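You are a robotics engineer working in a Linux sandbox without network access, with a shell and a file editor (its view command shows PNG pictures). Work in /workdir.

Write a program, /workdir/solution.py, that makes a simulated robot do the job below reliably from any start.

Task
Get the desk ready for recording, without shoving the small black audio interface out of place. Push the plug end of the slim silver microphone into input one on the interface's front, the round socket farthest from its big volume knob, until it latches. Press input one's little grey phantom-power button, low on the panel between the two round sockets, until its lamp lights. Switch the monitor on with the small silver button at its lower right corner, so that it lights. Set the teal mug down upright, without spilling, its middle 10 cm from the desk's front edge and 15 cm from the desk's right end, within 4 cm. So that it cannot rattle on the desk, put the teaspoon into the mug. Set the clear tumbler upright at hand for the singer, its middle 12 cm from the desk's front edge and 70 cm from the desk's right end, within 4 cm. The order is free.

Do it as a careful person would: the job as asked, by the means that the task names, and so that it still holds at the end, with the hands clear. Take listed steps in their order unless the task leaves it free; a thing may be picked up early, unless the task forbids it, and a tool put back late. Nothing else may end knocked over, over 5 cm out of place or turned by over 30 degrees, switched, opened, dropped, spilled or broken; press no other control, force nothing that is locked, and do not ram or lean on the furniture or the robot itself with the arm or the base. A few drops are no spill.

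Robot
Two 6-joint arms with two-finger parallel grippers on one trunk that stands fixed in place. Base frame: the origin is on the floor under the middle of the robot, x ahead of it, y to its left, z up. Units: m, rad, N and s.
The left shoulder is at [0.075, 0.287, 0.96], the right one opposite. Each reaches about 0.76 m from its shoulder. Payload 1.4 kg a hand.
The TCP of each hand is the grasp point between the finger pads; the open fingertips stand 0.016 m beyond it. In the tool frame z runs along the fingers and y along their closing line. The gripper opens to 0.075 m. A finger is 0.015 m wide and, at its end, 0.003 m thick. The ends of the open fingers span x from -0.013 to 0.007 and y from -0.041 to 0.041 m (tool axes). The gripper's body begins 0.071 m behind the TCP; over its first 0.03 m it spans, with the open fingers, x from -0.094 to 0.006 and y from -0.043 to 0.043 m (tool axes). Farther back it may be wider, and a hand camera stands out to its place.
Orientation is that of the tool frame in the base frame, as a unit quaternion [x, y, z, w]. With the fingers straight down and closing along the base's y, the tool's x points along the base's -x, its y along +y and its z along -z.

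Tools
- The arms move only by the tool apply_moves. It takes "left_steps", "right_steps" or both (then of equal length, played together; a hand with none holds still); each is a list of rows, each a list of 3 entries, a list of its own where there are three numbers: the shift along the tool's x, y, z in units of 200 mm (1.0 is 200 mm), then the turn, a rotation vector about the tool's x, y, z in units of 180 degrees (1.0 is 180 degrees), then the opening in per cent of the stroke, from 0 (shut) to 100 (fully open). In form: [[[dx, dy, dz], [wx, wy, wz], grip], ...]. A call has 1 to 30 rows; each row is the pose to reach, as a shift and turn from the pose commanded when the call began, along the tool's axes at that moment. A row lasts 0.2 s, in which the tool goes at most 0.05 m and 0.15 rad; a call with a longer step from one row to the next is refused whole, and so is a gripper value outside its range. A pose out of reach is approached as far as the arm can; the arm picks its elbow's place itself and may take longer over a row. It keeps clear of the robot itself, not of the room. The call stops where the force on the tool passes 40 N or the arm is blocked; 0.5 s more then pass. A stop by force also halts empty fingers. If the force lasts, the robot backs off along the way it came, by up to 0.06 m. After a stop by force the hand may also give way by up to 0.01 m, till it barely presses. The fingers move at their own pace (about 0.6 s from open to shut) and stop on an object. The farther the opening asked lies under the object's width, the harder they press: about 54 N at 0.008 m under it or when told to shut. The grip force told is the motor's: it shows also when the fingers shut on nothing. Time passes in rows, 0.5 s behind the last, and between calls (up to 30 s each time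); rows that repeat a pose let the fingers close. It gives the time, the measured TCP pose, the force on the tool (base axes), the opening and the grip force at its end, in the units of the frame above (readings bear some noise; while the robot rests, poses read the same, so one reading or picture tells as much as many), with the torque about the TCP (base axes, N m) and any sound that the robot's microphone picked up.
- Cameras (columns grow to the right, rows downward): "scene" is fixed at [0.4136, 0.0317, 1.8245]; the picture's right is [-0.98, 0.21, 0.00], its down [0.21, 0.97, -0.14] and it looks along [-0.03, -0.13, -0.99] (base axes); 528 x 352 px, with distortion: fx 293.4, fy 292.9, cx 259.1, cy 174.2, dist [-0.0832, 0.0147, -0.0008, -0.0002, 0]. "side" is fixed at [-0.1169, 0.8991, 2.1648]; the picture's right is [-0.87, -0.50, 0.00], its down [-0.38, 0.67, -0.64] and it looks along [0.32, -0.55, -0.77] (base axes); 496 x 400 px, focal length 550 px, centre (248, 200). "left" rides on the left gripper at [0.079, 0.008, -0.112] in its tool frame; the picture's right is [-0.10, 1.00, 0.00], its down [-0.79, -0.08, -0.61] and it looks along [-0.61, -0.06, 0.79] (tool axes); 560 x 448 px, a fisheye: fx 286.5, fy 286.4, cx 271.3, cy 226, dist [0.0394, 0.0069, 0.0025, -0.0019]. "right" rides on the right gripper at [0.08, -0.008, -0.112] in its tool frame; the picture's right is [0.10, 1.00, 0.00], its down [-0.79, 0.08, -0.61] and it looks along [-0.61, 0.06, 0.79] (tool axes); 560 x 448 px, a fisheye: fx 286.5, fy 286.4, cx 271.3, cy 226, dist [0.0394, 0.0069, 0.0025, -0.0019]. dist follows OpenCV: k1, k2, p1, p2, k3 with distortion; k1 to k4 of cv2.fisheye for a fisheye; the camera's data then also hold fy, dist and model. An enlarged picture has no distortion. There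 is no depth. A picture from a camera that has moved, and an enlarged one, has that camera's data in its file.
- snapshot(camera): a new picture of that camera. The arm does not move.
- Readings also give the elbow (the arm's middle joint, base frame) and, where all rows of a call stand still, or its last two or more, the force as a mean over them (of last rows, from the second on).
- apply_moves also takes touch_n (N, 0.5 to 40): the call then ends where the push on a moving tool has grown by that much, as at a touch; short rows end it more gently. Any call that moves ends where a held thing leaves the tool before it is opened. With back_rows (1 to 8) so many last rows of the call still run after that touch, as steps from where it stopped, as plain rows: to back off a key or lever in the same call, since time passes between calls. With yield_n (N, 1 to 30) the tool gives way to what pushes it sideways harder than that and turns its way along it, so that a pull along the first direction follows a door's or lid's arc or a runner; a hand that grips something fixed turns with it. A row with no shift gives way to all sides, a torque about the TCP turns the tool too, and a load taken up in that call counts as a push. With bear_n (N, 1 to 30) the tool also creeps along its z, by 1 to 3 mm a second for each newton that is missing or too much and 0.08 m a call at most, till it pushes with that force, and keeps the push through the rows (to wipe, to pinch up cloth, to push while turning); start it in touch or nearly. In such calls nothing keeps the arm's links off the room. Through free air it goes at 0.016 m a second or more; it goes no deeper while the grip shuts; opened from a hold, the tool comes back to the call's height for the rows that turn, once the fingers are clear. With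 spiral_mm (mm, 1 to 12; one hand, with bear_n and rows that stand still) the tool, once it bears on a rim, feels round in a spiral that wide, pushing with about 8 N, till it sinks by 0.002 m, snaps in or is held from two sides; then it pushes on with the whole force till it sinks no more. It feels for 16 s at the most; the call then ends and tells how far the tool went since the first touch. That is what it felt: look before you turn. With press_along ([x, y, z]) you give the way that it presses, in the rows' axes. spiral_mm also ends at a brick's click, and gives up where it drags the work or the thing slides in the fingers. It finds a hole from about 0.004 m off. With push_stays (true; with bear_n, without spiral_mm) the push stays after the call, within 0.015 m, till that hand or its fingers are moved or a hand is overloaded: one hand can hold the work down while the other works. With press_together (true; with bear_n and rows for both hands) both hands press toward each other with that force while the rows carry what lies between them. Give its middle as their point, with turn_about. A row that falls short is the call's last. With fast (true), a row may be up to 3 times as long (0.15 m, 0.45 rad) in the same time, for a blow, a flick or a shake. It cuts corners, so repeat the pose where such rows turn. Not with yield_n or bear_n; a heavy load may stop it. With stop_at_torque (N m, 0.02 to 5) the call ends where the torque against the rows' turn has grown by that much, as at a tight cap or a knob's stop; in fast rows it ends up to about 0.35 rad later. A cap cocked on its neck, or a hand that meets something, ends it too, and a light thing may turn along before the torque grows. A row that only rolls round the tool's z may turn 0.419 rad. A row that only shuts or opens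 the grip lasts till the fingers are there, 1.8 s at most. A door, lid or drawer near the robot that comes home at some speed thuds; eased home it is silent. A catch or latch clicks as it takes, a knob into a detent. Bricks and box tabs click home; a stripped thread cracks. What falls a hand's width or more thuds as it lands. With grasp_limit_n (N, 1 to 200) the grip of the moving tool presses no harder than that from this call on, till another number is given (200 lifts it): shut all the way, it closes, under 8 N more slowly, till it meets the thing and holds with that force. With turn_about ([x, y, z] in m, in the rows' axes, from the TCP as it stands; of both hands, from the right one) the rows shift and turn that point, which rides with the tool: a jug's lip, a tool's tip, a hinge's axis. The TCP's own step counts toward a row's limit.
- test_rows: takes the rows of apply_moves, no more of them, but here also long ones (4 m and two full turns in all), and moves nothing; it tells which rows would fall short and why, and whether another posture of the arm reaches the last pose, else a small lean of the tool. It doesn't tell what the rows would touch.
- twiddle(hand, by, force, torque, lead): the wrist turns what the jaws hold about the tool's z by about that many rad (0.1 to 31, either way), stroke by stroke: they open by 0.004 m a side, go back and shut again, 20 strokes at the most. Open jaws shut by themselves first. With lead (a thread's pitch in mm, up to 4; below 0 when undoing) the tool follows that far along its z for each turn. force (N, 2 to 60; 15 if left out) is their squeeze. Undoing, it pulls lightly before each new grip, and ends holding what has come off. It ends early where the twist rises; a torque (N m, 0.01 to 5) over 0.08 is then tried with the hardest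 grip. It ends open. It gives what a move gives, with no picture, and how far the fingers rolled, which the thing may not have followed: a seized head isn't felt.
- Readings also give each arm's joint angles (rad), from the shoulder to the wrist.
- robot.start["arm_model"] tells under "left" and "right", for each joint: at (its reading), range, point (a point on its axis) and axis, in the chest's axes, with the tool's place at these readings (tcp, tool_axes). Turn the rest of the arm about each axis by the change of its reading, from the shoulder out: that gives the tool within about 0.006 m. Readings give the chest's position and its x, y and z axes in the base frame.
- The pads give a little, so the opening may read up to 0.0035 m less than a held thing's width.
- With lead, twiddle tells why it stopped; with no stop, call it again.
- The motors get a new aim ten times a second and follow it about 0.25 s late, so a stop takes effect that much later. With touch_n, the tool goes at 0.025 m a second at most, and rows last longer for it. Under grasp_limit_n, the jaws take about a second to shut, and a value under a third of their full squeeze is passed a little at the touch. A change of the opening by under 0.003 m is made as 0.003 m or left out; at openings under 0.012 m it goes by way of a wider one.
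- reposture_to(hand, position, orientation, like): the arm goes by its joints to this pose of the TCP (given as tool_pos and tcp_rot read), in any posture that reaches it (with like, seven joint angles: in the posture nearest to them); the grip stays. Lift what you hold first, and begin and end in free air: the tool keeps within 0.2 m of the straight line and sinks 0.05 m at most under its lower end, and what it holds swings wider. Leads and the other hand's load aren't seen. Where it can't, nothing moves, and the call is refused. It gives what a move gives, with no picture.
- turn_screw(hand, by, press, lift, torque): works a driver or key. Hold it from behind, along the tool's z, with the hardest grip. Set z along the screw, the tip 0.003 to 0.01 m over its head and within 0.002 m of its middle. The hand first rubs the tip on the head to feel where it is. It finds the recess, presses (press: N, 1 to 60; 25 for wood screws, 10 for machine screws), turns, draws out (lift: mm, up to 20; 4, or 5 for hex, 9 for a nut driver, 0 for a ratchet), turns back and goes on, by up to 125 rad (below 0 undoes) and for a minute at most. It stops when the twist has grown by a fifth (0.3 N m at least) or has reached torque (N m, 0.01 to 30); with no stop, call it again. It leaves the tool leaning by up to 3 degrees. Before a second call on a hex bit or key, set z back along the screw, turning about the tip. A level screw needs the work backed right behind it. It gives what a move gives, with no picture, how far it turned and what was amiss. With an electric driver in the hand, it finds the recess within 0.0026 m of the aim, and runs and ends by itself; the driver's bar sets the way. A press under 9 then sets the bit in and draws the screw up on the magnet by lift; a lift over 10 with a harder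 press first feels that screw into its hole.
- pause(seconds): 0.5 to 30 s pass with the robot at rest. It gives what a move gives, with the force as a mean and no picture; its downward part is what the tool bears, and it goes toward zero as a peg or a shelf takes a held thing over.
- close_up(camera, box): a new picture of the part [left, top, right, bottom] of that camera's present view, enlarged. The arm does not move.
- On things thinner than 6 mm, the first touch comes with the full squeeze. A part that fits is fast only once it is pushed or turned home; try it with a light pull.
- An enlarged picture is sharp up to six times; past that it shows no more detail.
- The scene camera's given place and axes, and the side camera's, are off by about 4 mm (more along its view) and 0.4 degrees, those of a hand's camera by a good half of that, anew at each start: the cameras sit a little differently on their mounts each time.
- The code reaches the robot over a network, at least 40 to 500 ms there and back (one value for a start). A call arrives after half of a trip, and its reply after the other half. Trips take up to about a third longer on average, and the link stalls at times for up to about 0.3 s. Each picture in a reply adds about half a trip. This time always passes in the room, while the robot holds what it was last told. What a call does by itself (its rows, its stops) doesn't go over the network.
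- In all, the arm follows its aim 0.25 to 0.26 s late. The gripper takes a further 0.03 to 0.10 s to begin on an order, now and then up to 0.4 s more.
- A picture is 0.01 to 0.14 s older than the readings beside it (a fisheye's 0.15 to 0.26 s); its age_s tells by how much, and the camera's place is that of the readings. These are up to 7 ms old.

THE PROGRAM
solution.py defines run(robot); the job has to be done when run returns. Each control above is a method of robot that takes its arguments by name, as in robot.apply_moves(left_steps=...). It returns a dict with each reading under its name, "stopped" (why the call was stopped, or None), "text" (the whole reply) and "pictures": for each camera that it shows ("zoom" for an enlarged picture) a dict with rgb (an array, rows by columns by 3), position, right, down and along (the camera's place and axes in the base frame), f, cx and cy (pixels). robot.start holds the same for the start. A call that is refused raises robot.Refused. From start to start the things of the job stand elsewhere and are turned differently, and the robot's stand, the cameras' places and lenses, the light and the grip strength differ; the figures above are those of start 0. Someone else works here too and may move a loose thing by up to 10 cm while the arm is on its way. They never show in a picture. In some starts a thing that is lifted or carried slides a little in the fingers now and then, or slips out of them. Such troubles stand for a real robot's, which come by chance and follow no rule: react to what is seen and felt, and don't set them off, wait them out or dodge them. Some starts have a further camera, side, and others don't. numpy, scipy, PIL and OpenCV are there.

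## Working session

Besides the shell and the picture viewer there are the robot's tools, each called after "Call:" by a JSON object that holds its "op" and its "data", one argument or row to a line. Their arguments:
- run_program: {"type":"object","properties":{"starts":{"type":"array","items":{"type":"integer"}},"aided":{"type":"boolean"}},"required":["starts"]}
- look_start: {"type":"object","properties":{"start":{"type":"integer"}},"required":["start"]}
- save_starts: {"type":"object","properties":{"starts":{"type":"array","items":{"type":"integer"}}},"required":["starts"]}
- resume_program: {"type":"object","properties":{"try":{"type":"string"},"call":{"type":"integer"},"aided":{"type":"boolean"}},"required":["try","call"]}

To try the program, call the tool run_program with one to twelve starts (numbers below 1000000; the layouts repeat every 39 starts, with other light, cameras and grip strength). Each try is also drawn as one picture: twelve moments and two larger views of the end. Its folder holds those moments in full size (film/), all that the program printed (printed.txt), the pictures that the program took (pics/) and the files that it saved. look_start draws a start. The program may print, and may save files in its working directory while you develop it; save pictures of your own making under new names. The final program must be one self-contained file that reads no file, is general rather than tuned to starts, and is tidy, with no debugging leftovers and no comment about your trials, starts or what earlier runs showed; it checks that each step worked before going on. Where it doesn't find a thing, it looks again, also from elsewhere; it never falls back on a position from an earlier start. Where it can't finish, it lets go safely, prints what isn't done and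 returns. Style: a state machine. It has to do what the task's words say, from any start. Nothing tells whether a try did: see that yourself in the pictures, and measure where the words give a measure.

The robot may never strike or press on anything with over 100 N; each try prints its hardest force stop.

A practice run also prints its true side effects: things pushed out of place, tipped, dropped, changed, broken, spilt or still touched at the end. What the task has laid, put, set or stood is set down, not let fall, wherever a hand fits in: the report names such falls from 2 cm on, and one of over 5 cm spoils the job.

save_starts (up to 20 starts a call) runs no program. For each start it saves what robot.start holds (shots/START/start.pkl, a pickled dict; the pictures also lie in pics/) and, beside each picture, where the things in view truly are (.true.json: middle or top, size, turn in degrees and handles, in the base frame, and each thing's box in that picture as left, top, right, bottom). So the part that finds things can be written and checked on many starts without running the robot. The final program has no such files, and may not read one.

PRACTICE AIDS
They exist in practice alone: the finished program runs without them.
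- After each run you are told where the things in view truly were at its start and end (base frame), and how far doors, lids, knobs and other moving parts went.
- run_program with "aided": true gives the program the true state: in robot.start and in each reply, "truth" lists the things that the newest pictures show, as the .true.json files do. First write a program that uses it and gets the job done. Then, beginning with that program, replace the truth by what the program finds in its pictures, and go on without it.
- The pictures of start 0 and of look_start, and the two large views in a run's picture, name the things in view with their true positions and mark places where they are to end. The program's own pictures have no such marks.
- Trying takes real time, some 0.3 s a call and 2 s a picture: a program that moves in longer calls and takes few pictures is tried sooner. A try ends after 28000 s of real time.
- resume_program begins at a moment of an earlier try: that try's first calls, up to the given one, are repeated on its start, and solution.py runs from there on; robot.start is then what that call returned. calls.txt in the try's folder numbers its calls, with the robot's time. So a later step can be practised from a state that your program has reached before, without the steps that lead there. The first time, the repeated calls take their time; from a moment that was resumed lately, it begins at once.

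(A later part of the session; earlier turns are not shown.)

```bash
cd /workdir && wc -l src/* && cat src/60_buttons.py && cat dev/m9.py
```

```text
   154 src/10_geometry.py
   395 src/20_arm.py
   191 src/30_faces.py
    37 src/32_fingers.py
    80 src/34_outlines.py
   325 src/36_things.py
    72 src/40_desk.py
   151 src/45_survey.py
   164 src/50_carrying.py
   157 src/55_spoon.py
   141 src/60_buttons.py
   255 src/65_plugging.py
   214 src/80_job.py
     4 src/90_run.py
  2340 total


# ---------------------------------------------------------------- buttons

PHANTOM_OPENING = 0.055

# The rows of a finger's stroke: its gap to the button (mm) and its push (N).
STROKE_IN = ((2, 0), (1.2, 0), (0.6, 0), (0.1, 0.1), (-0.3, 0.2), (-0.5, 0.3), (-1, 1.3), (-1.4, 2.2), (-1.9, 3.2))
STROKE_DEEPER = ((-2.4, 4), (-2.9, 4.7))


class Fingering:
    """How a hand meets a face's button: its turn, the point of it that touches (in tool axes),
    and the least gap at which it is clear of the face's other controls and can still see it."""

    def __init__(self, face, R, tip, standoff):
        self.face, self.R, self.tip, self.standoff = face, R, np.asarray(tip, float), standoff

    def at(self, pose, gap):
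        """The tool's pose with that point so far before the button of a face at a pose."""
        return Pose(pose(self.face.button + gap * EZ) - self.R @ self.tip, self.R)


def look_at_face(rig, arm, face, pose, reach=25, spread=0.15, play=0.05):
    picture = rig.close_up(arm.side, pose(np.array(face.middle) / 1000), face.extent + reach / 2000)
    return face.find(picture, pose, reach, spread, play), picture


def stroke(arm, fingering, pose, rows):
    """Take the finger through these gaps and pushes, and hold it at the last."""
    button, inward, aims = pose(fingering.face.button), -pose.R[:, 2], []
    for gap, force in rows:
        q = arm.solve(fingering.at(pose, gap / 1000))
        aims.append(arm.within_range(q + arm.free_lead + arm.chain.give(q, force * inward, button)))
    arm.pressing = True
    arm.play(aims + aims[-1:] * 2)
    note("press", force, (pose.inverse()(arm.pose(fingering.tip)) - fingering.face.button) * 1e3, tr("box"))


def press(rig, arm, fingering, pose):
    """Line the finger up before a button by sight, press it home and draw straight back.

    A button that lingers at its click may switch twice. So the finger touches it gently, but then presses
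    in one go and leaves briskly.
    """
    face, tip, standoff = fingering.face, fingering.tip, fingering.standoff
    arm.step_to(fingering.at(pose, standoff + 0.012))
    pose = look_at_face(rig, arm, face, pose, 12, 0.07)[0]
    inward = -pose.R[:, 2]
    arm.line_up(fingering.at(pose, standoff), inward, tip, 0.002)
    pose = look_at_face(rig, arm, face, pose, 10, 0.07)[0]
    note("gap", (pose.inverse()(arm.pose(tip)) - face.button) * 1e3)
    if np.linalg.norm(arm.miss(fingering.at(pose, standoff), tip, inward)) > 0.001:
        arm.line_up(fingering.at(pose, standoff), inward, tip, 0.001)
    nearing = [(gap, 0) for gap in np.arange(1000 * standoff - 2.5, 4, -2.5)]
    try:
        stroke(arm, fingering, pose, [*nearing, *STROKE_IN])
        if "click" not in rig.heard:
            stroke(arm, fingering, pose, STROKE_DEEPER)
    finally:
        arm.draw_back(fingering.at(pose, standoff + 0.015), brisk=True)
        note("out", (pose.inverse()(arm.pose(tip)) - face.button) * 1e3)


def plan_phantom(desk, arm):
    """A fingering, a pose to look from, and one to come from that keeps clear of the hand on the lid; or None.

    The open hand lies on its side and presses with its lower finger, which passes under the gain knob.
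    Where the robot's body is in the way, it points more steeply until it is near the panel.
    """
    panel, tip = desk.panel(), [0.0015, PHANTOM_OPENING / 2 - 0.0003, TIP[2]]
    for strictly, dip, pitch, swing in product((True, False), (0, 8, 14), (70, 65), (-14, -20, -26, -8)):
        yaw = bearing(-panel.R[:, 2]) + swing * DEGREE
        fingering, coming = (Fingering(PANEL, tool_turn(yaw, (pitch - less) * DEGREE, -90 * DEGREE), tip, 0.013)
                             for less in (0, dip))
        near = [fingering.at(panel, 0.0), fingering.at(panel, 0.035)]
        far = [coming.at(panel, 0.045).shifted(0.01 * EZ), coming.at(panel, 0.04).shifted(0.03 * EZ - 0.06 * panel.R[:, 0])]
        if arm.reaches(*near, strictly=strictly) and arm.reaches(*far, strictly=True) and all(
                desk.clearance(pose(hand_shape(PHANTOM_OPENING)), (INTERFACE,)) > 0.008 for pose in near + far):
            note("phantom", dip, pitch, swing)
            return fingering, *far
    return None


def press_phantom(rig, desk, plan):
    arm, (fingering, lookout, gate) = rig.left, plan
    arm.opening = PHANTOM_OPENING
    arm.travel(gate)
    try:
        arm.follow([lookout], speed=0.08, rest=2)
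        panel, _ = look_twice(arm, lambda: look_at_face(rig, arm, PANEL, desk.panel(), 35, 0.2, 0.15), lookout.toward(gate, 0.5))
        press(rig, arm, fingering, panel)
        note("pic", rig.close_up(arm.side, panel([0.04, 0, 0]), 0.07), tr("box"))
    finally:
        arm.glide(gate, speed=0.08)


def find_bezel(rig, desk, arm):
    """Look along the back of the desk for the monitor's lower right corner."""
    for along, height in ((0.6, 0.15), (0.6, 0.25), (0.8, 0.15), (0.4, 0.15)):
        wall = desk.corner @ Pose([0.45, along, height], turn(EZ * BEZEL.curl) @ np.c_[-EY, EZ, -EX])
        lookout = desk.corner @ Pose([0.24, along, height + 0.08], tool_turn(0, 55 * DEGREE))
        if arm.reaches(lookout):
            arm.travel(lookout)
            with suppress(Setback):
                picture = rig.close_up(arm.side, wall([[-0.15, -0.08, 0], [0.15, 0.08, 0]]))
                return BEZEL.find(picture, wall, 130, 0.3, 0.08)
    raise OutOfSight(BEZEL.name)


def monitor_fingering(desk, arm, bezel):
    """The shut fingers point at the button nearly level, so that the camera under them can see it."""
    tilted, level = (Fingering(BEZEL, tool_turn(bearing(-bezel.R[:, 2]), pitch * DEGREE), TIP, 0.028) for pitch in (84, 90))
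    fingering = tilted if arm.reaches(tilted.at(bezel, -0.02)) else level
    if min(desk.hand_room(fingering.at(bezel, gap), 0.0) for gap in (0.0, 0.065)) < 0.008:
        raise Setback(f"something is in the way of {BEZEL.name}")
    return fingering


def switch_monitor_on(rig, desk):
    """Press the monitor's button unless its lamp is lit. Gives whether the lamp is lit then."""
    arm = rig.left
    arm.opening = 0.0
    bezel = find_bezel(rig, desk, arm)
    note("bezel", (bezel.p - desk.corner.p) * 1e3)
    fingering = monitor_fingering(desk, arm, bezel)
    arm.follow([fingering.at(bezel, 0.065)], speed=0.12, rest=2)
    try:
        bezel, picture = look_twice(arm, lambda: look_at_face(rig, arm, BEZEL, bezel, 35, 0.2))
        note("bezel", (bezel.p - desk.corner.p) * 1e3)
        for _ in range(3):
            if BEZEL.lit(picture, bezel):
                break
            rig.heard = ""
            with arm.stretched():
                press(rig, arm, fingering, bezel)
            arm.step_to(fingering.at(bezel, 0.065))
            bezel, picture = look_at_face(rig, arm, BEZEL, bezel)
    finally:
        arm.glide(arm.aim.shifted(0.07 * bezel.R[:, 2] + 0.03 * EZ))
    return BEZEL.lit(picture, bezel)
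FORCE={}
def stroke(rig,arm,f,pose,s):
    inward=-pose.R[:,2]; tip=f.tip; marks=[]
    def mark():
        n=rig.heard.count('click'); rig.heard=''
        marks.append(f"{(pose.inverse()(arm.pose(tip))-f.face.button)[2]*1e3:.1f}"+'c'*n); return n
    def aim(gap,force):
        q=arm.solve(f.at(pose,gap/1e3)); return arm.within_range(q+arm.free_lead+arm.chain.give(q,force*inward,f.at(pose,0)(tip)))
    rig.heard=''; arm.pressing=True
    U=lambda n: np.linspace(0,1,n+1)[1:]
    def go(rows): arm.pressing=True; arm.play(rows+rows[-1:]*2); return mark()
    key=f.face.name; F=FORCE.setdefault(key,1.6 if f.face is PANEL else 2.4)
    slide=0.0005*pose.R[:,0]*(f.face is PANEL)
    def A(F,u=1): return aim(1-u*(1+0.4*F),u*F).shifted(u*F*slide)
    arm.lean(0*inward,arm.pose(tip),f.at(pose,0.001),speed=0.02); n=mark()
    n+=go([A(F,u) for u in U((8,4,2)[s])])
    FORCE[key]+=-0.05 if n else 0.25
    marks.insert(0,f"F{F:.1f}")
    for _ in range(5):
        if not n: n+=go([A(F+0.25),A(F+0.5)]); F+=0.5
    at=(pose.inverse()(arm.pose(tip))-f.face.button)*1e3
    return marks,at,mark
def back(arm,f,pose,gap):
    goal=f.at(pose,gap)
    arm.pressing=False; q=arm.joints; target=arm.solve(goal,q); way=np.where(np.abs(target-q)>0.002,np.sign(target-q),np.sign(arm.way_in))
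    lead=arm.free_lead+(way-np.sign(arm.way_in))*FRICTION_LAG
    arm.play([arm.within_range(q+(target-q)*u+lead) for u in (0.5,0.85,1,1)]); arm.sliding=way
def again(arm,f,pose,tol):
    keep=arm.free_lead; hl=arm.hanging_lead; n=[0]
    def first():
        n[0]+=1; return keep.copy() if n[0]==1 else hl()
    arm.hanging_lead=first
    try: arm.line_up(f.at(pose,f.standoff),-pose.R[:,2],f.tip,tol)
    finally: del arm.hanging_lead
def main(robot):
    rig,desk=begin(robot); arm=rig.left; plan=plan_phantom(desk,arm); k0=int(abs(robot.start['pictures']['scene']['position'][0])*1e4)%8
    if plan:
        f,lookout,gate=plan
        try:
            steady_interface(rig,desk); note('HOLD'); arm.opening=PHANTOM_OPENING; arm.travel(gate); arm.follow([lookout],speed=0.08,rest=2)
            pose=look_at_face(rig,arm,PANEL,desk.panel(),35,0.2,0.15)[0]; arm.step_to(f.at(pose,0.025))
            pose=look_at_face(rig,arm,PANEL,pose,15,0.1,0.08)[0]
            arm.line_up(f.at(pose,f.standoff),-pose.R[:,2],f.tip,0.002)
            for k in range(k0,k0+36):
                corner=0
                again(arm,f,pose,0.0012)
                pose=look_at_face(rig,arm,PANEL,pose,15,0.1,0.08)[0]
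                if np.linalg.norm(arm.miss(f.at(pose,f.standoff),f.tip,-pose.R[:,2]))>0.001: again(arm,f,pose,0.001)
                marks,at,mark=stroke(rig,arm,f,pose,k%3); back(arm,f,pose,0.028); mark()
                note('trial','PC'[corner],k%3,1,'-',' '.join(marks),at[:2]); note('z',tr('box'),robot.T['audio interface']['centre'][2])
        except Setback as e: note('SETBACK',e)
        try: arm.glide(gate,speed=0.08)
        except Setback: pass
        Job.clear_away(type('J',(),{'rig':rig})())
    arm.opening=0.0
    bezel=find_bezel(rig,desk,arm); f=monitor_fingering(desk,arm,bezel)
    arm.follow([f.at(bezel,0.065)],speed=0.12,rest=2)
    bezel,picture=look_at_face(rig,arm,BEZEL,bezel,35,0.2); lit=BEZEL.lit(picture,bezel); inward=-bezel.R[:,2]
    arm.step_to(f.at(bezel,0.04)); bezel=look_at_face(rig,arm,BEZEL,bezel,12,0.07)[0]; f.standoff=0.02
    arm.line_up(f.at(bezel,0.02),inward,f.tip,0.002)
    for k in range(k0,k0+66):
        again(arm,f,bezel,0.0015)
        marks,at,mark=stroke(rig,arm,f,bezel,k%3); back(arm,f,bezel,0.035); mark()
        try: bezel,picture=look_at_face(rig,arm,BEZEL,bezel,12,0.07)
        except Setback: note('lost'); bezel,picture=look_at_face(rig,arm,BEZEL,bezel,30,0.2)
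        now=BEZEL.lit(picture,bezel); note('trial M',k%3,1,'ok' if now!=lit else 'MISS',' '.join(marks),at[:2]); lit=now
    arm.glide(arm.aim.shifted(0.07*bezel.R[:,2]+0.03*EZ))
    arm.park()
```

```bash
cd /workdir && cat src/80_job.py src/90_run.py
```

```text
# ---------------------------------------------------------------- the job

MOST_TRIES = 8                                    # at any one part of the job
MOST_SETBACKS = 30


class Job:
    """The state machine. Each state is a method that gives the next state; a Setback leads to recover."""

    def __init__(self, robot):
        self.rig, self.desk = Rig(robot), Desk()
        self.tries = Counter()
        self.missing = []
        self.phantom_on = self.monitor_on = False

    def run(self):
        state, setbacks = self.prepare, 0
        while state is not None:
            note("==", state.__name__)
            try:
                state = state()
            except Setback as setback:
                if isinstance(setback, NoWay) and self.rig.leeway < MOST_LEEWAY:
                    self.rig.leeway += LEEWAY_STEP
                    continue
                print(f"{state.__name__}: {setback}")
                note("SETBACK", setback)
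                setbacks += 1
                state = self.recover if setbacks < MOST_SETBACKS else self.finish

    def parts(self):
        """The parts of the job that are not done: the state that does each, and what is wanting."""
        desk = self.desk
        return [(state, wanting) for state, done, wanting in (
            (self.put_spoon_in_mug, desk.spoon_in_mug(), "the teaspoon is not in the mug"),
            (self.set_mug, desk.at_goal(MUG), "the mug is not in its place"),
            (self.switch_phantom_on, self.phantom_on, "phantom power is not switched on"),
            (self.plug_in, desk.plugged(), "the microphone is not plugged in"),
            (self.set_tumbler, desk.at_goal(TUMBLER), "the tumbler is not in its place"),
            (self.switch_monitor_on, self.monitor_on, "the monitor is not switched on")) if not done]

    def clear_away(self):
        """Take both hands off the desk. Where one is in the other's way, it gets a second turn."""
        for arm in (self.rig.left, self.rig.right):
            with suppress(Setback):
                if arm.pressing:
                    arm.relax()
                    arm.glide(arm.aim.shifted(0.04 * EZ), speed=0.06)
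                arm.park()
        for arm in self.rig.arms.values():
            arm.park()

    def make_room(self, possible, why):
        found = plan_making_room(self.rig, self.desk, possible)
        if found is None:
            raise NoWay(why)
        self.clear_away()
        move_vessel(self.rig, self.desk, *found)

    def microphone_ready(self):
        return slot_is_up(self.desk) and ready_to_plug(self.desk, self.rig.left, self.desk.place(MIC))

    # The states that look and decide.

    def prepare(self):
        for arm in self.rig.arms.values():
            arm.settle_at(arm.pose)
        for arm in self.rig.arms.values():
            arm.park()
            calibrate(self.rig, arm)
        return self.look

    def look(self):
        """With the hands out of the way, find the interface and everything that is still loose."""
        desk = self.desk
        self.clear_away()
        realign(self.rig, desk)
        things = [INTERFACE, MUG, TUMBLER] + [SPOON] * (not desk.spoon_in_mug()) + [MIC] * (not desk.plugged())
        self.missing = survey(desk, things, fixed_views(self.rig))
        if desk.spoon_in_mug() and (MUG in self.missing or flat_distance(desk.place(SPOON).p, desk.place(MUG).p) > 0.04):
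            self.missing.append(SPOON)
        return self.search if self.missing else self.choose

    def look_past_hand(self):
        """Find the microphone anew while the right hand stays on the interface's lid."""
        self.rig.left.park()
        realign(self.rig, self.desk)
        return self.look if survey(self.desk, [MIC, TUMBLER], fixed_views(self.rig)) else self.choose

    def search(self):
        """Look with the hands' cameras for what the fixed ones do not show."""
        rig, desk = self.rig, self.desk
        if SPOON in self.missing and MUG in desk.places and look_into_mug(rig, desk):
            self.missing.remove(SPOON)
        if self.missing and self.tries[self.search] < MOST_TRIES:
            self.tries[self.search] += 1
            self.clear_away()
            self.missing = survey(desk, self.missing, hand_views(rig))
        self.clear_away()
        if desk.corner is None:
            raise Setback("the desk's edges are not in sight")
        return self.choose

    def choose(self):
        for state, _ in self.parts():
            if self.tries[state] < MOST_TRIES:
                if self.rig.right.pressing and state not in (self.switch_phantom_on, self.plug_in):
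                    return self.look
                self.tries[state] += 1
                return state
        return self.finish

    def recover(self):
        for arm in self.rig.arms.values():
            if arm.holds:
                let_go(arm)
        self.tries[self.recover] += self.rig.right.pressing
        steadied = self.rig.right.pressing and not self.desk.plugged() and self.tries[self.recover] % 4
        return self.look_past_hand if steadied else self.look

    # The states that do the parts of the job.

    def put_spoon_in_mug(self):
        rig, desk = self.rig, self.desk
        plan = plan_dipping(rig, desk)
        if plan:
            dip_spoon(rig, desk, plan)
            return self.check_spoon
        plan = not dipping_grip(desk, rig.right, desk.place(SPOON)) and plan_turning(rig, desk)
        if plan:
            turn_spoon(rig, desk, plan)
        else:
            self.make_room(lambda then: plan_dipping(rig, then) or plan_turning(rig, then),
                           "the hands cannot get at the teaspoon")
        return self.look

    def check_spoon(self):
        if not look_into_mug(self.rig, self.desk):
            raise Setback("the teaspoon is not seen in the mug")
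        return self.look

    def set_vessel(self, vessel):
        rig, desk = self.rig, self.desk
        plan = plan_move(rig, desk, vessel, desk.goal(vessel))
        if plan:
            move_vessel(rig, desk, vessel, plan)
        else:
            self.make_room(lambda then: plan_move(rig, then, vessel, desk.goal(vessel)),
                           f"there is no way to take {vessel.name} to its place")

    def set_mug(self):
        self.set_vessel(MUG)
        return self.check_spoon if self.desk.spoon_in_mug() else self.look

    def set_tumbler(self):
        self.set_vessel(TUMBLER)
        return self.look

    def fetch_microphone(self):
        """Bring the microphone to where the left hand can take it straight to the socket."""
        rig, desk = self.rig, self.desk
        plan = plan_shifting(rig, desk)
        if plan is None:
            self.make_room(lambda then: plan_shifting(rig, then) or (
                slot_is_up(desk) and ready_to_plug(then, rig.left, then.place(MIC))),
                           "the hands cannot get at the microphone")
            return self.look
        if plan[0] is rig.right:
            self.clear_away()
        shift_microphone(rig, desk, plan)
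        return self.look_past_hand if rig.right.pressing else self.look

    def switch_phantom_on(self):
        """Press the button while the microphone is not yet in the hand's way. Each click switches it over."""
        rig, desk = self.rig, self.desk
        if self.tries[self.switch_phantom_on] < 4 and not desk.plugged() and not self.microphone_ready():
            return self.fetch_microphone
        plan = plan_phantom(desk, rig.left)
        if plan is None:
            self.make_room(lambda then: plan_phantom(then, rig.left), "the hand cannot get at the phantom-power button")
            return self.look
        if not rig.right.pressing:
            steady_interface(rig, desk)
        rig.heard = ""
        try:
            press_phantom(rig, desk, plan)
        finally:
            self.phantom_on = rig.heard.count("click") % 2 == 1
        return self.choose

    def plug_in(self):
        if not self.microphone_ready():
            return self.fetch_microphone
        if not self.rig.right.pressing:
            steady_interface(self.rig, self.desk)
        plug_microphone(self.rig, self.desk)
        return self.look

    def switch_monitor_on(self):
        self.monitor_on = switch_monitor_on(self.rig, self.desk)
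        return self.look

    def finish(self):
        for arm in self.rig.arms.values():
            with suppress(Setback):
                if arm.holds:
                    let_go(arm)
        with suppress(Setback):
            self.clear_away()
        wanting = [text for _, text in self.parts()]
        print("Not done: " + "; ".join(wanting) + "." if wanting else "The desk is ready for recording.")
        return None


def run(robot):
    Job(robot).run()
```

```bash
cd /workdir && cat src/20_arm.py
```

```text
# ---------------------------------------------------------------- arms

JOINTS = [0, 1, 3, 4, 5, 6]
STIFFNESS = np.array([80.0, 80.0, 80.0, 10.0, 10.0, 10.0])       # N m / rad
FRICTION_LAG = np.array([3.0, 13.0, 8.0, 6.0, 6.0, 4.0]) * 1e-3  # rad a sliding joint trails by
LEAST_BEND, STRETCHED_BEND = 0.58, 0.2            # of the elbow; near straight, its friction reads as a large force
LEEWAY_STEP, MOST_LEEWAY = 0.008, 0.024           # by which plans may cut into the margins kept for errors
STROKE = 0.075
ROW_TIME = 0.2
TRAVEL_HEIGHT = DESK_HEIGHT + 0.15                # over all that stands on the desk's front part
TIP = np.array([0.0, 0.0, 0.016])                 # middle of the shut fingers' ends, in tool axes

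# Points on the outside of one finger (y from its inner face) and of the rest of the hand, in tool axes.
BLADE = np.array([[5, 3, 16], [-5, 3, 16], [5, 5, 3], [-16, 5, 3], [5, 8, -9], [-28, 8, -9], [5, 15, -33],
                  [-22, 15, -33], [-50, 10, -33], [5, 30, -65], [-30, 30, -65], [-70, 10, -50], [-94, 10, -65]]) / 1000
HOUSING = np.array([[x, side * y, z] for side in (-1, 1) for x, y, z in (
    (10, 43, -75), (-44, 43, -75), (-97, 43, -75), (10, 15, -75), (-97, 15, -75), (-98, 20, -120),
    (30, 8, -130), (55, 8, -130), (78, 20, -130), (90, 20, -115), (104, 20, -133),
    (-14, 20, -160), (-76, 20, -160), (-5, 40, -210), (-105, 40, -200), (-44, 62, -200))]) / 1000
BODY_MARGIN = np.interp(HOUSING[:, 2], (-0.2, -0.11, -0.075), (0.014, 0.017, 0.034))


class Setback(Exception):
    """A step did not work out; the state machine decides what comes next."""


class NoWay(Setback):
    """No plan was found within the present margins."""


class OutOfSight(Setback):
    """A picture does not show what was sought in it."""

    def __init__(self, name):
        super().__init__(f"{name} is not in sight")


def hand_shape(opening):
    finger = BLADE + [0, opening / 2, 0]
    return np.vstack([finger, finger * [1, -1, 1], HOUSING])


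class Chain:
    """Forward and inverse kinematics of one arm."""

    def __init__(self, model, chest):
        self.rest = np.array(model["at"])[JOINTS]
        self.low, self.high = np.array(model["range"])[JOINTS].T
        self.low[2] = max(self.low[2], LEAST_BEND)
        self.points = chest(np.array(model["point"])[JOINTS])
        self.axes = unit(np.array(model["axis"])[JOINTS]) @ chest.R.T
        self.tool = chest @ Pose(model["tcp"], squared_up(np.array(model["tool_axes"]).T))
        self.base = self.points[0]

    def links(self, q):
        """The tool's pose, and a point on and the direction of each joint's axis."""
        R, t, points, axes = np.eye(3), np.zeros(3), [], []
        for point, axis, angle in zip(self.points, self.axes, q - self.rest):
            points.append(R @ point + t)
            axes.append(R @ axis)
            R = R @ turn(axis * angle)
            t = points[-1] - R @ point
        return Pose(t, R) @ self.tool, np.array(points), np.array(axes)

    def forward(self, q):
        return self.links(q)[0]

    def give(self, q, force, at):
        """How far the joints' aims must lead for the tool to push with force at a point."""
        _, points, axes = self.links(q)
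        return np.cross(axes, at - points) @ force / STIFFNESS

    def nearest(self, pose, seed=None, margin=0.0, lever=0.2):
        """The joint angles that come nearest to a pose, and by how much they miss it; lever (m) weighs the turn."""
        if seed is None:
            swing = (bearing(pose.p - self.base) - bearing(self.tool.p - self.base)) * self.axes[0, 2]
            seed = np.array([self.rest[0] + swing, 0.6, 1.5, 0.5, 1.57, 0.0])
        low, high = self.low + margin, self.high - margin
        q = np.clip(seed, low, high)
        for _ in range(40):
            tool, points, axes = self.links(q)
            miss = np.r_[pose.p - tool.p, lever * turn_of(pose.R @ tool.R.T)]
            jac = np.vstack([np.cross(axes, tool.p - points).T, lever * axes.T])
            for _ in range(2):
                step = np.linalg.solve(jac.T @ jac + 1e-5 * np.eye(6), jac.T @ miss)
                jac[:, ((q <= low) & (step < 0)) | ((q >= high) & (step > 0))] = 0
            if np.abs(step).max() < 2e-5:
                break
            q = np.clip(q + step * min(1.0, 0.4 / np.abs(step).max()), low, high)
        return q, np.linalg.norm(miss)

    def solve(self, pose, seed=None, margin=0.0):
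        """Joint angles for a pose, or None where the arm cannot take it."""
        q, miss = self.nearest(pose, seed, margin)
        return q if miss < 0.001 else None


class Arm:
    """One arm. It keeps track of the commanded pose, which the soft joints trail."""

    def __init__(self, rig, side):
        self.rig, self.side = rig, side
        self.sign = 1.0 if side == "left" else -1.0
        start = rig.reply
        chest = Pose(start["chest position"], squared_up(np.array(start["chest axes"]).T))
        self.chain = Chain(start["arm_model"][side], chest)
        self.aim = self.pose
        self.opening = self.width
        self.sliding = np.zeros(6)          # the way each joint last slid
        self.free_lead = np.zeros(6)        # the joints' lead when the hand last hung free
        self.way_in = np.zeros(6)           # how far each joint goes in a run-up
        self.pressing = False
        self.mount = self.pose.inverse() @ Picture(start["pictures"][side]).pose
        self.rest_pose = Pose([0.0, self.sign * 0.62, 1.0], tool_turn(self.sign * 120 * DEGREE, 0))

    def reading(self, name):
        return self.rig.reply[f"{self.side}_{name}"]

    @property
    def pose(self):
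        return Pose(self.reading("tool_pos"), Rotation.from_quat(self.reading("tcp_rot")).as_matrix())

    @property
    def width(self):
        return float(self.reading("gripper_width"))

    @property
    def holds(self):
        """Whether the fingers were told to shut and have something between them."""
        return self.opening == 0 and self.width > 0.0009

    @property
    def joints(self):
        read = np.array(self.reading("joint angles"))[JOINTS]
        solved = self.chain.solve(self.pose, read)
        return read if solved is None or np.abs(solved - read).max() > 0.02 else solved

    def outward(self, point):
        """The direction from the shoulder to a point, as an angle."""
        return bearing(point - self.chain.base)

    def meets_body(self, pose, leeway):
        """Whether the hand would come too near the shoulder, or the slab that bears both arms."""
        x, y, z = (pose(HOUSING) - self.chain.base).T
        shoulder = x ** 2 + y ** 2 + np.maximum(z - 0.06, 0) ** 2 < 0.08 ** 2
        beyond = np.array([x - 0.10 + leeway, self.sign * y - 0.13, z + 0.059])
        return bool(np.any(shoulder | (np.linalg.norm(np.maximum(beyond, 0), axis=0) < BODY_MARGIN)))

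    def reaches(self, *poses, strictly=False):
        """Whether the arm can take all these poses with some room left in every joint."""
        q, leeway = None, min(self.rig.leeway, 0.0) if strictly else self.rig.leeway
        for pose in poses:
            q = None if self.meets_body(pose, leeway) else self.chain.solve(pose, q, margin=0.075 - 3 * leeway)
            if q is None:
                return False
        return True

    def solve(self, pose, seed=None):
        q = self.chain.solve(pose, self.joints if seed is None else seed)
        if q is None:
            q = self.chain.solve(pose)
        if q is None:
            raise Setback(f"the {self.side} arm cannot reach {np.round(pose.p, 2)}")
        return q

    def aimed_joints(self):
        return self.chain.nearest(self.aim, self.joints)[0]

    def lead(self):
        """How far the joints' aims lie ahead of the joints."""
        return self.aimed_joints() - self.joints

    def hanging_lead(self):
        """The present lead, which must not come from touching something unawares."""
        lead = self.lead()
        if not self.pressing and np.any(np.abs(lead) > FRICTION_LAG + 0.045):
            raise Setback(f"the {self.side} hand has run into something")
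        return lead

    def within_range(self, q):
        """The pose of the joint angles nearest to these that the arm can take."""
        return self.chain.forward(np.clip(q, self.chain.low + 0.003, self.chain.high - 0.003))

    def play(self, poses, **options):
        """Command one pose a row."""
        before = self.joints
        for first in range(0, len(poses), 30):
            chunk = poses[first:first + 30]
            back = self.aim.inverse()
            grip = float(np.clip(100 * self.opening / STROKE, 0, 100))
            rows = [[(step.p / 0.2).tolist(), (turn_of(step.R) / np.pi).tolist(), grip]
                    for step in (back @ pose for pose in chunk)]
            reply = self.rig.call("apply_moves", **{f"{self.side}_steps": rows}, **options)
            short = re.search(r"out of reach.*?row (\d+)", reply["text"])
            self.aim = chunk[int(short[1]) - 1 if short else -1]
            if reply["stopped"]:
                for arm in self.rig.arms.values():
                    arm.aim, arm.pressing = arm.pose, False
            if short:
                self.rig.leeway = max(self.rig.leeway - LEEWAY_STEP, -LEEWAY_STEP)
            if reply["stopped"] or short:
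                self.sliding = np.zeros(6)
                raise Setback(f"the {self.side} arm stopped early: {reply['stopped'] or 'out of reach'}")
        moved = self.joints - before
        self.sliding = np.where(np.abs(moved) > 0.003, np.sign(moved), self.sliding)

    def glide(self, *path, speed=0.15, spin=0.55, rest=0):
        """Straight lines from the commanded pose through these, easing in and out."""
        bend = min(self.joints[2], self.chain.nearest(path[-1], self.joints)[0][2])
        path, speed = [self.aim, *path], speed * np.clip(bend / LEAST_BEND, 0.4, 1.0) ** 2
        times = [max(d / speed, a / spin) for d, a in (u.gap(v) for u, v in zip(path, path[1:]))]
        clock = np.r_[0.0, np.cumsum(np.maximum(times, 1e-6))]
        ramp = 2 if clock[-1] > 3 * ROW_TIME else 0
        pace = np.convolve(np.ones(int(np.ceil(clock[-1] / ROW_TIME))), np.ones(ramp + 1))
        poses = []
        for place in np.interp(np.cumsum(pace) / pace.sum() * clock[-1], clock, np.arange(len(path))):
            i = min(int(place), len(path) - 2)
            poses.append(path[i].toward(path[i + 1], place - i))
        self.play(poses + poses[-1:] * rest)

    def joint_path(self, start, end):
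        count = int(np.abs(end - start).max() / 0.08) + 1
        return [self.within_range(start + (end - start) * (i + 1) / count) for i in range(count)]

    def aim_joints(self, q, **pace):
        self.glide(*self.joint_path(self.aimed_joints(), q), **pace)

    def column(self, q, rise):
        """Joint angles on the way straight up; the wrist gives where it cannot keep its turn."""
        start, way = self.chain.forward(q), [q]
        for height in np.linspace(0, rise, int(rise / 0.02) + 2)[1:]:
            way.append(self.chain.nearest(start.shifted(height * EZ), way[-1], margin=0.01, lever=0.04)[0])
        return way

    def travel(self, goal, load=np.zeros((0, 3)), speed=0.22):
        """Straight up, across above the things on the desk, and straight down; load is points in tool axes."""
        shape = np.vstack([hand_shape(self.opening), load])
        ends = self.aimed_joints(), self.solve(goal, self.chain.nearest(goal)[0])
        rises = [TRAVEL_HEIGHT - self.chain.forward(q)(shape)[:, 2].min() for q in ends]
        for extra in np.arange(0, 0.13, 0.03):
            up, down = (self.column(q, max(rise + extra, 0)) for q, rise in zip(ends, rises))
            across = self.joint_path(up[-1], down[-1])
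            if all(pose(shape)[:, 2].min() > TRAVEL_HEIGHT - 0.01 and not self.meets_body(pose, self.rig.leeway)
                   for pose in across):
                break
        if rises[0] + extra > 0:
            self.glide(*map(self.chain.forward, up), speed=min(speed, 0.15))
        self.glide(*across, speed=speed)
        self.glide(*map(self.chain.forward, down[::-1]), speed=min(speed, 0.15), rest=1)

    def follow(self, path, **pace):
        """Take the hand itself along a path: the present lead, which bears any load, is kept."""
        q, lead, aims = self.joints, self.hanging_lead(), []
        for pose in path:
            q = self.solve(pose, q)
            aims.append(self.within_range(q + lead))
        self.glide(*aims, **pace)

    def step_to(self, pose, speed=0.05, lead=None, brisk=False):
        """A short, exact move: the lead is kept, but for the friction of the joints that turn round."""
        q = self.joints
        target = self.solve(pose, q)
        way = np.where(np.abs(target - q) > 0.002, np.sign(target - q), self.sliding)
        lead = (self.hanging_lead() if lead is None else lead) + (way - self.sliding) * FRICTION_LAG
        if brisk:
            self.play([self.within_range(q + share * (target - q) + lead) for share in (0.5, 0.85, 1, 1)])
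        else:
            self.glide(self.within_range(q + lead), self.within_range(target + lead), speed=speed, spin=0.4, rest=1)
        self.sliding = way

    def run_up(self, pose):
        """Come to a pose with all joints sliding, so that friction errs alike each time."""
        aim = self.solve(pose) + self.free_lead
        self.glide(self.within_range(aim - self.way_in), speed=0.06, rest=1)
        self.play([self.within_range(aim - self.way_in * max(1 - row / 7, 0)) for row in range(1, 9)])
        self.sliding = np.sign(self.way_in)

    def miss(self, pose, point, way):
        """How far a point of the tool lies from its place at a pose, sideways to a direction."""
        off = self.pose(point) - pose(point)
        return off - way * (off @ way)

    def line_up(self, pose, way, point, tolerance):
        """Run up to a pose in free air, from which the hand is to go on along a way, till a point of it is in line."""
        q = self.solve(pose)
        onward = self.solve(pose.shifted(0.01 * way), q) - q
        self.way_in = np.where(onward < 0, -1, 1) * np.maximum(np.abs(onward), 0.012 + 2 * FRICTION_LAG)
        self.free_lead = self.hanging_lead()
        for gain in (1.0, 0.7, 0.6, 0.5, 0.5, 0.5):
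            self.run_up(pose)
            self.free_lead += gain * (self.hanging_lead() - self.free_lead)
            note("  line", (self.pose(point) - pose(point)) * 1e3)
            if np.linalg.norm(self.miss(pose, point, way)) < tolerance:
                break

    def poise(self):
        """Note the lead that the hand needs while it touches nothing."""
        self.free_lead = self.lead()

    def lean(self, force, at, pose=None, speed=0.04):
        """Aim the joints past a pose, or past where they are, so that the tool pushes with force at a point."""
        q = self.joints if pose is None else self.solve(pose)
        self.pressing = bool(np.any(force))
        self.aim_joints(q + self.free_lead + self.chain.give(self.joints, force, at), speed=speed, spin=0.25, rest=2)

    def relax(self):
        self.lean(np.zeros(3), self.pose.p)

    def draw_back(self, pose, **pace):
        """Stop pushing, after a run-up, and go straight to a pose in free air."""
        self.pressing, self.sliding = False, np.sign(self.way_in)
        self.step_to(pose, lead=self.free_lead, **pace)

    def touch_down(self, depth, step=0.003):
        """Sink until the hand stays behind its command, as it does on something solid."""
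        start, height = self.aim, self.pose.p[2]
        self.poise()
        for sunk in np.arange(step, depth + step, step):
            self.glide(start.shifted(-sunk * EZ), speed=0.03, rest=1)
            if self.pose.p[2] - (height - sunk) > 0.004:
                return
        raise Setback(f"the {self.side} hand felt nothing under it")

    @contextmanager
    def stretched(self):
        """Let the elbow go nearly straight for a while."""
        self.chain.low[2] = STRETCHED_BEND
        try:
            yield
        finally:
            self.chain.low[2] = LEAST_BEND

    def grip(self, opening, **options):
        self.opening = opening
        self.play([self.aim] * 2, **options)

    def park(self):
        """Wait beside the desk, out of the cameras' way, with the commanded pose known anew."""
        if self.aim.gap(self.rest_pose)[0] > 0.001:
            self.opening = max(self.opening, 0.02)
            self.travel(self.rest_pose)
            self.settle_at(self.rest_pose)

    def settle_at(self, pose):
        orientation = Rotation.from_matrix(pose.R).as_quat()
        self.rig.call("reposture_to", hand=self.side, position=pose.p.tolist(), orientation=orientation.tolist())
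        self.aim = pose


class Rig:
    """The robot: its last readings, what it has heard, both arms and the cameras."""

    def __init__(self, robot):
        self.robot, self.reply, self.heard, self.leeway = robot, robot.start, "", 0.0
        self.scene_error = np.zeros(3)      # of the scene camera's stated place, as the hands find it
        self.left, self.right = Arm(self, "left"), Arm(self, "right")
        self.arms = {"left": self.left, "right": self.right}

    def call(self, name, **arguments):
        try:
            reply = getattr(self.robot, name)(**arguments)
        except self.robot.Refused as refusal:
            raise Setback(f"{name} was refused: {refusal}") from None
        if "left_tool_pos" in reply:
            self.reply = reply
        self.heard += f"{reply.get('heard', '')} "
        return reply

    def lens(self, camera):
        """A camera as it stands now, for working out where things will show."""
        lens = Picture(self.robot.start["pictures"][camera])
        if camera in self.arms:
            lens.pose = self.arms[camera].pose @ self.arms[camera].mount
        elif camera == "scene":
            lens.pose = lens.pose.shifted(self.scene_error)
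        return lens

    def _picture(self, camera, data):
        return Picture(data, self.lens(camera).pose.p)

    def snapshot(self, camera):
        return self._picture(camera, self.call("snapshot", camera=camera)["pictures"][camera])

    def close_up(self, camera, points, radius=0.0):
        """An enlarged picture that takes in these points and so much room around them."""
        lens = self.lens(camera)
        around = np.vstack([lens.pose.R.T[:2], -lens.pose.R.T[:2]]) * radius
        pixels = lens.pixel(np.reshape(points, (-1, 1, 3)) + around).reshape(-1, 2)
        low, high = np.maximum(pixels.min(0), 0), np.minimum(pixels.max(0), lens.size)
        if np.any(high - low < 8):
            raise Setback(f"the {camera} camera does not cover {np.round(np.mean(np.atleast_2d(points), 0), 2)}")
        box = [int(v) for v in np.r_[np.floor(low), np.ceil(high)]]
        return self._picture(camera, self.call("close_up", camera=camera, box=box)["pictures"]["zoom"])
```

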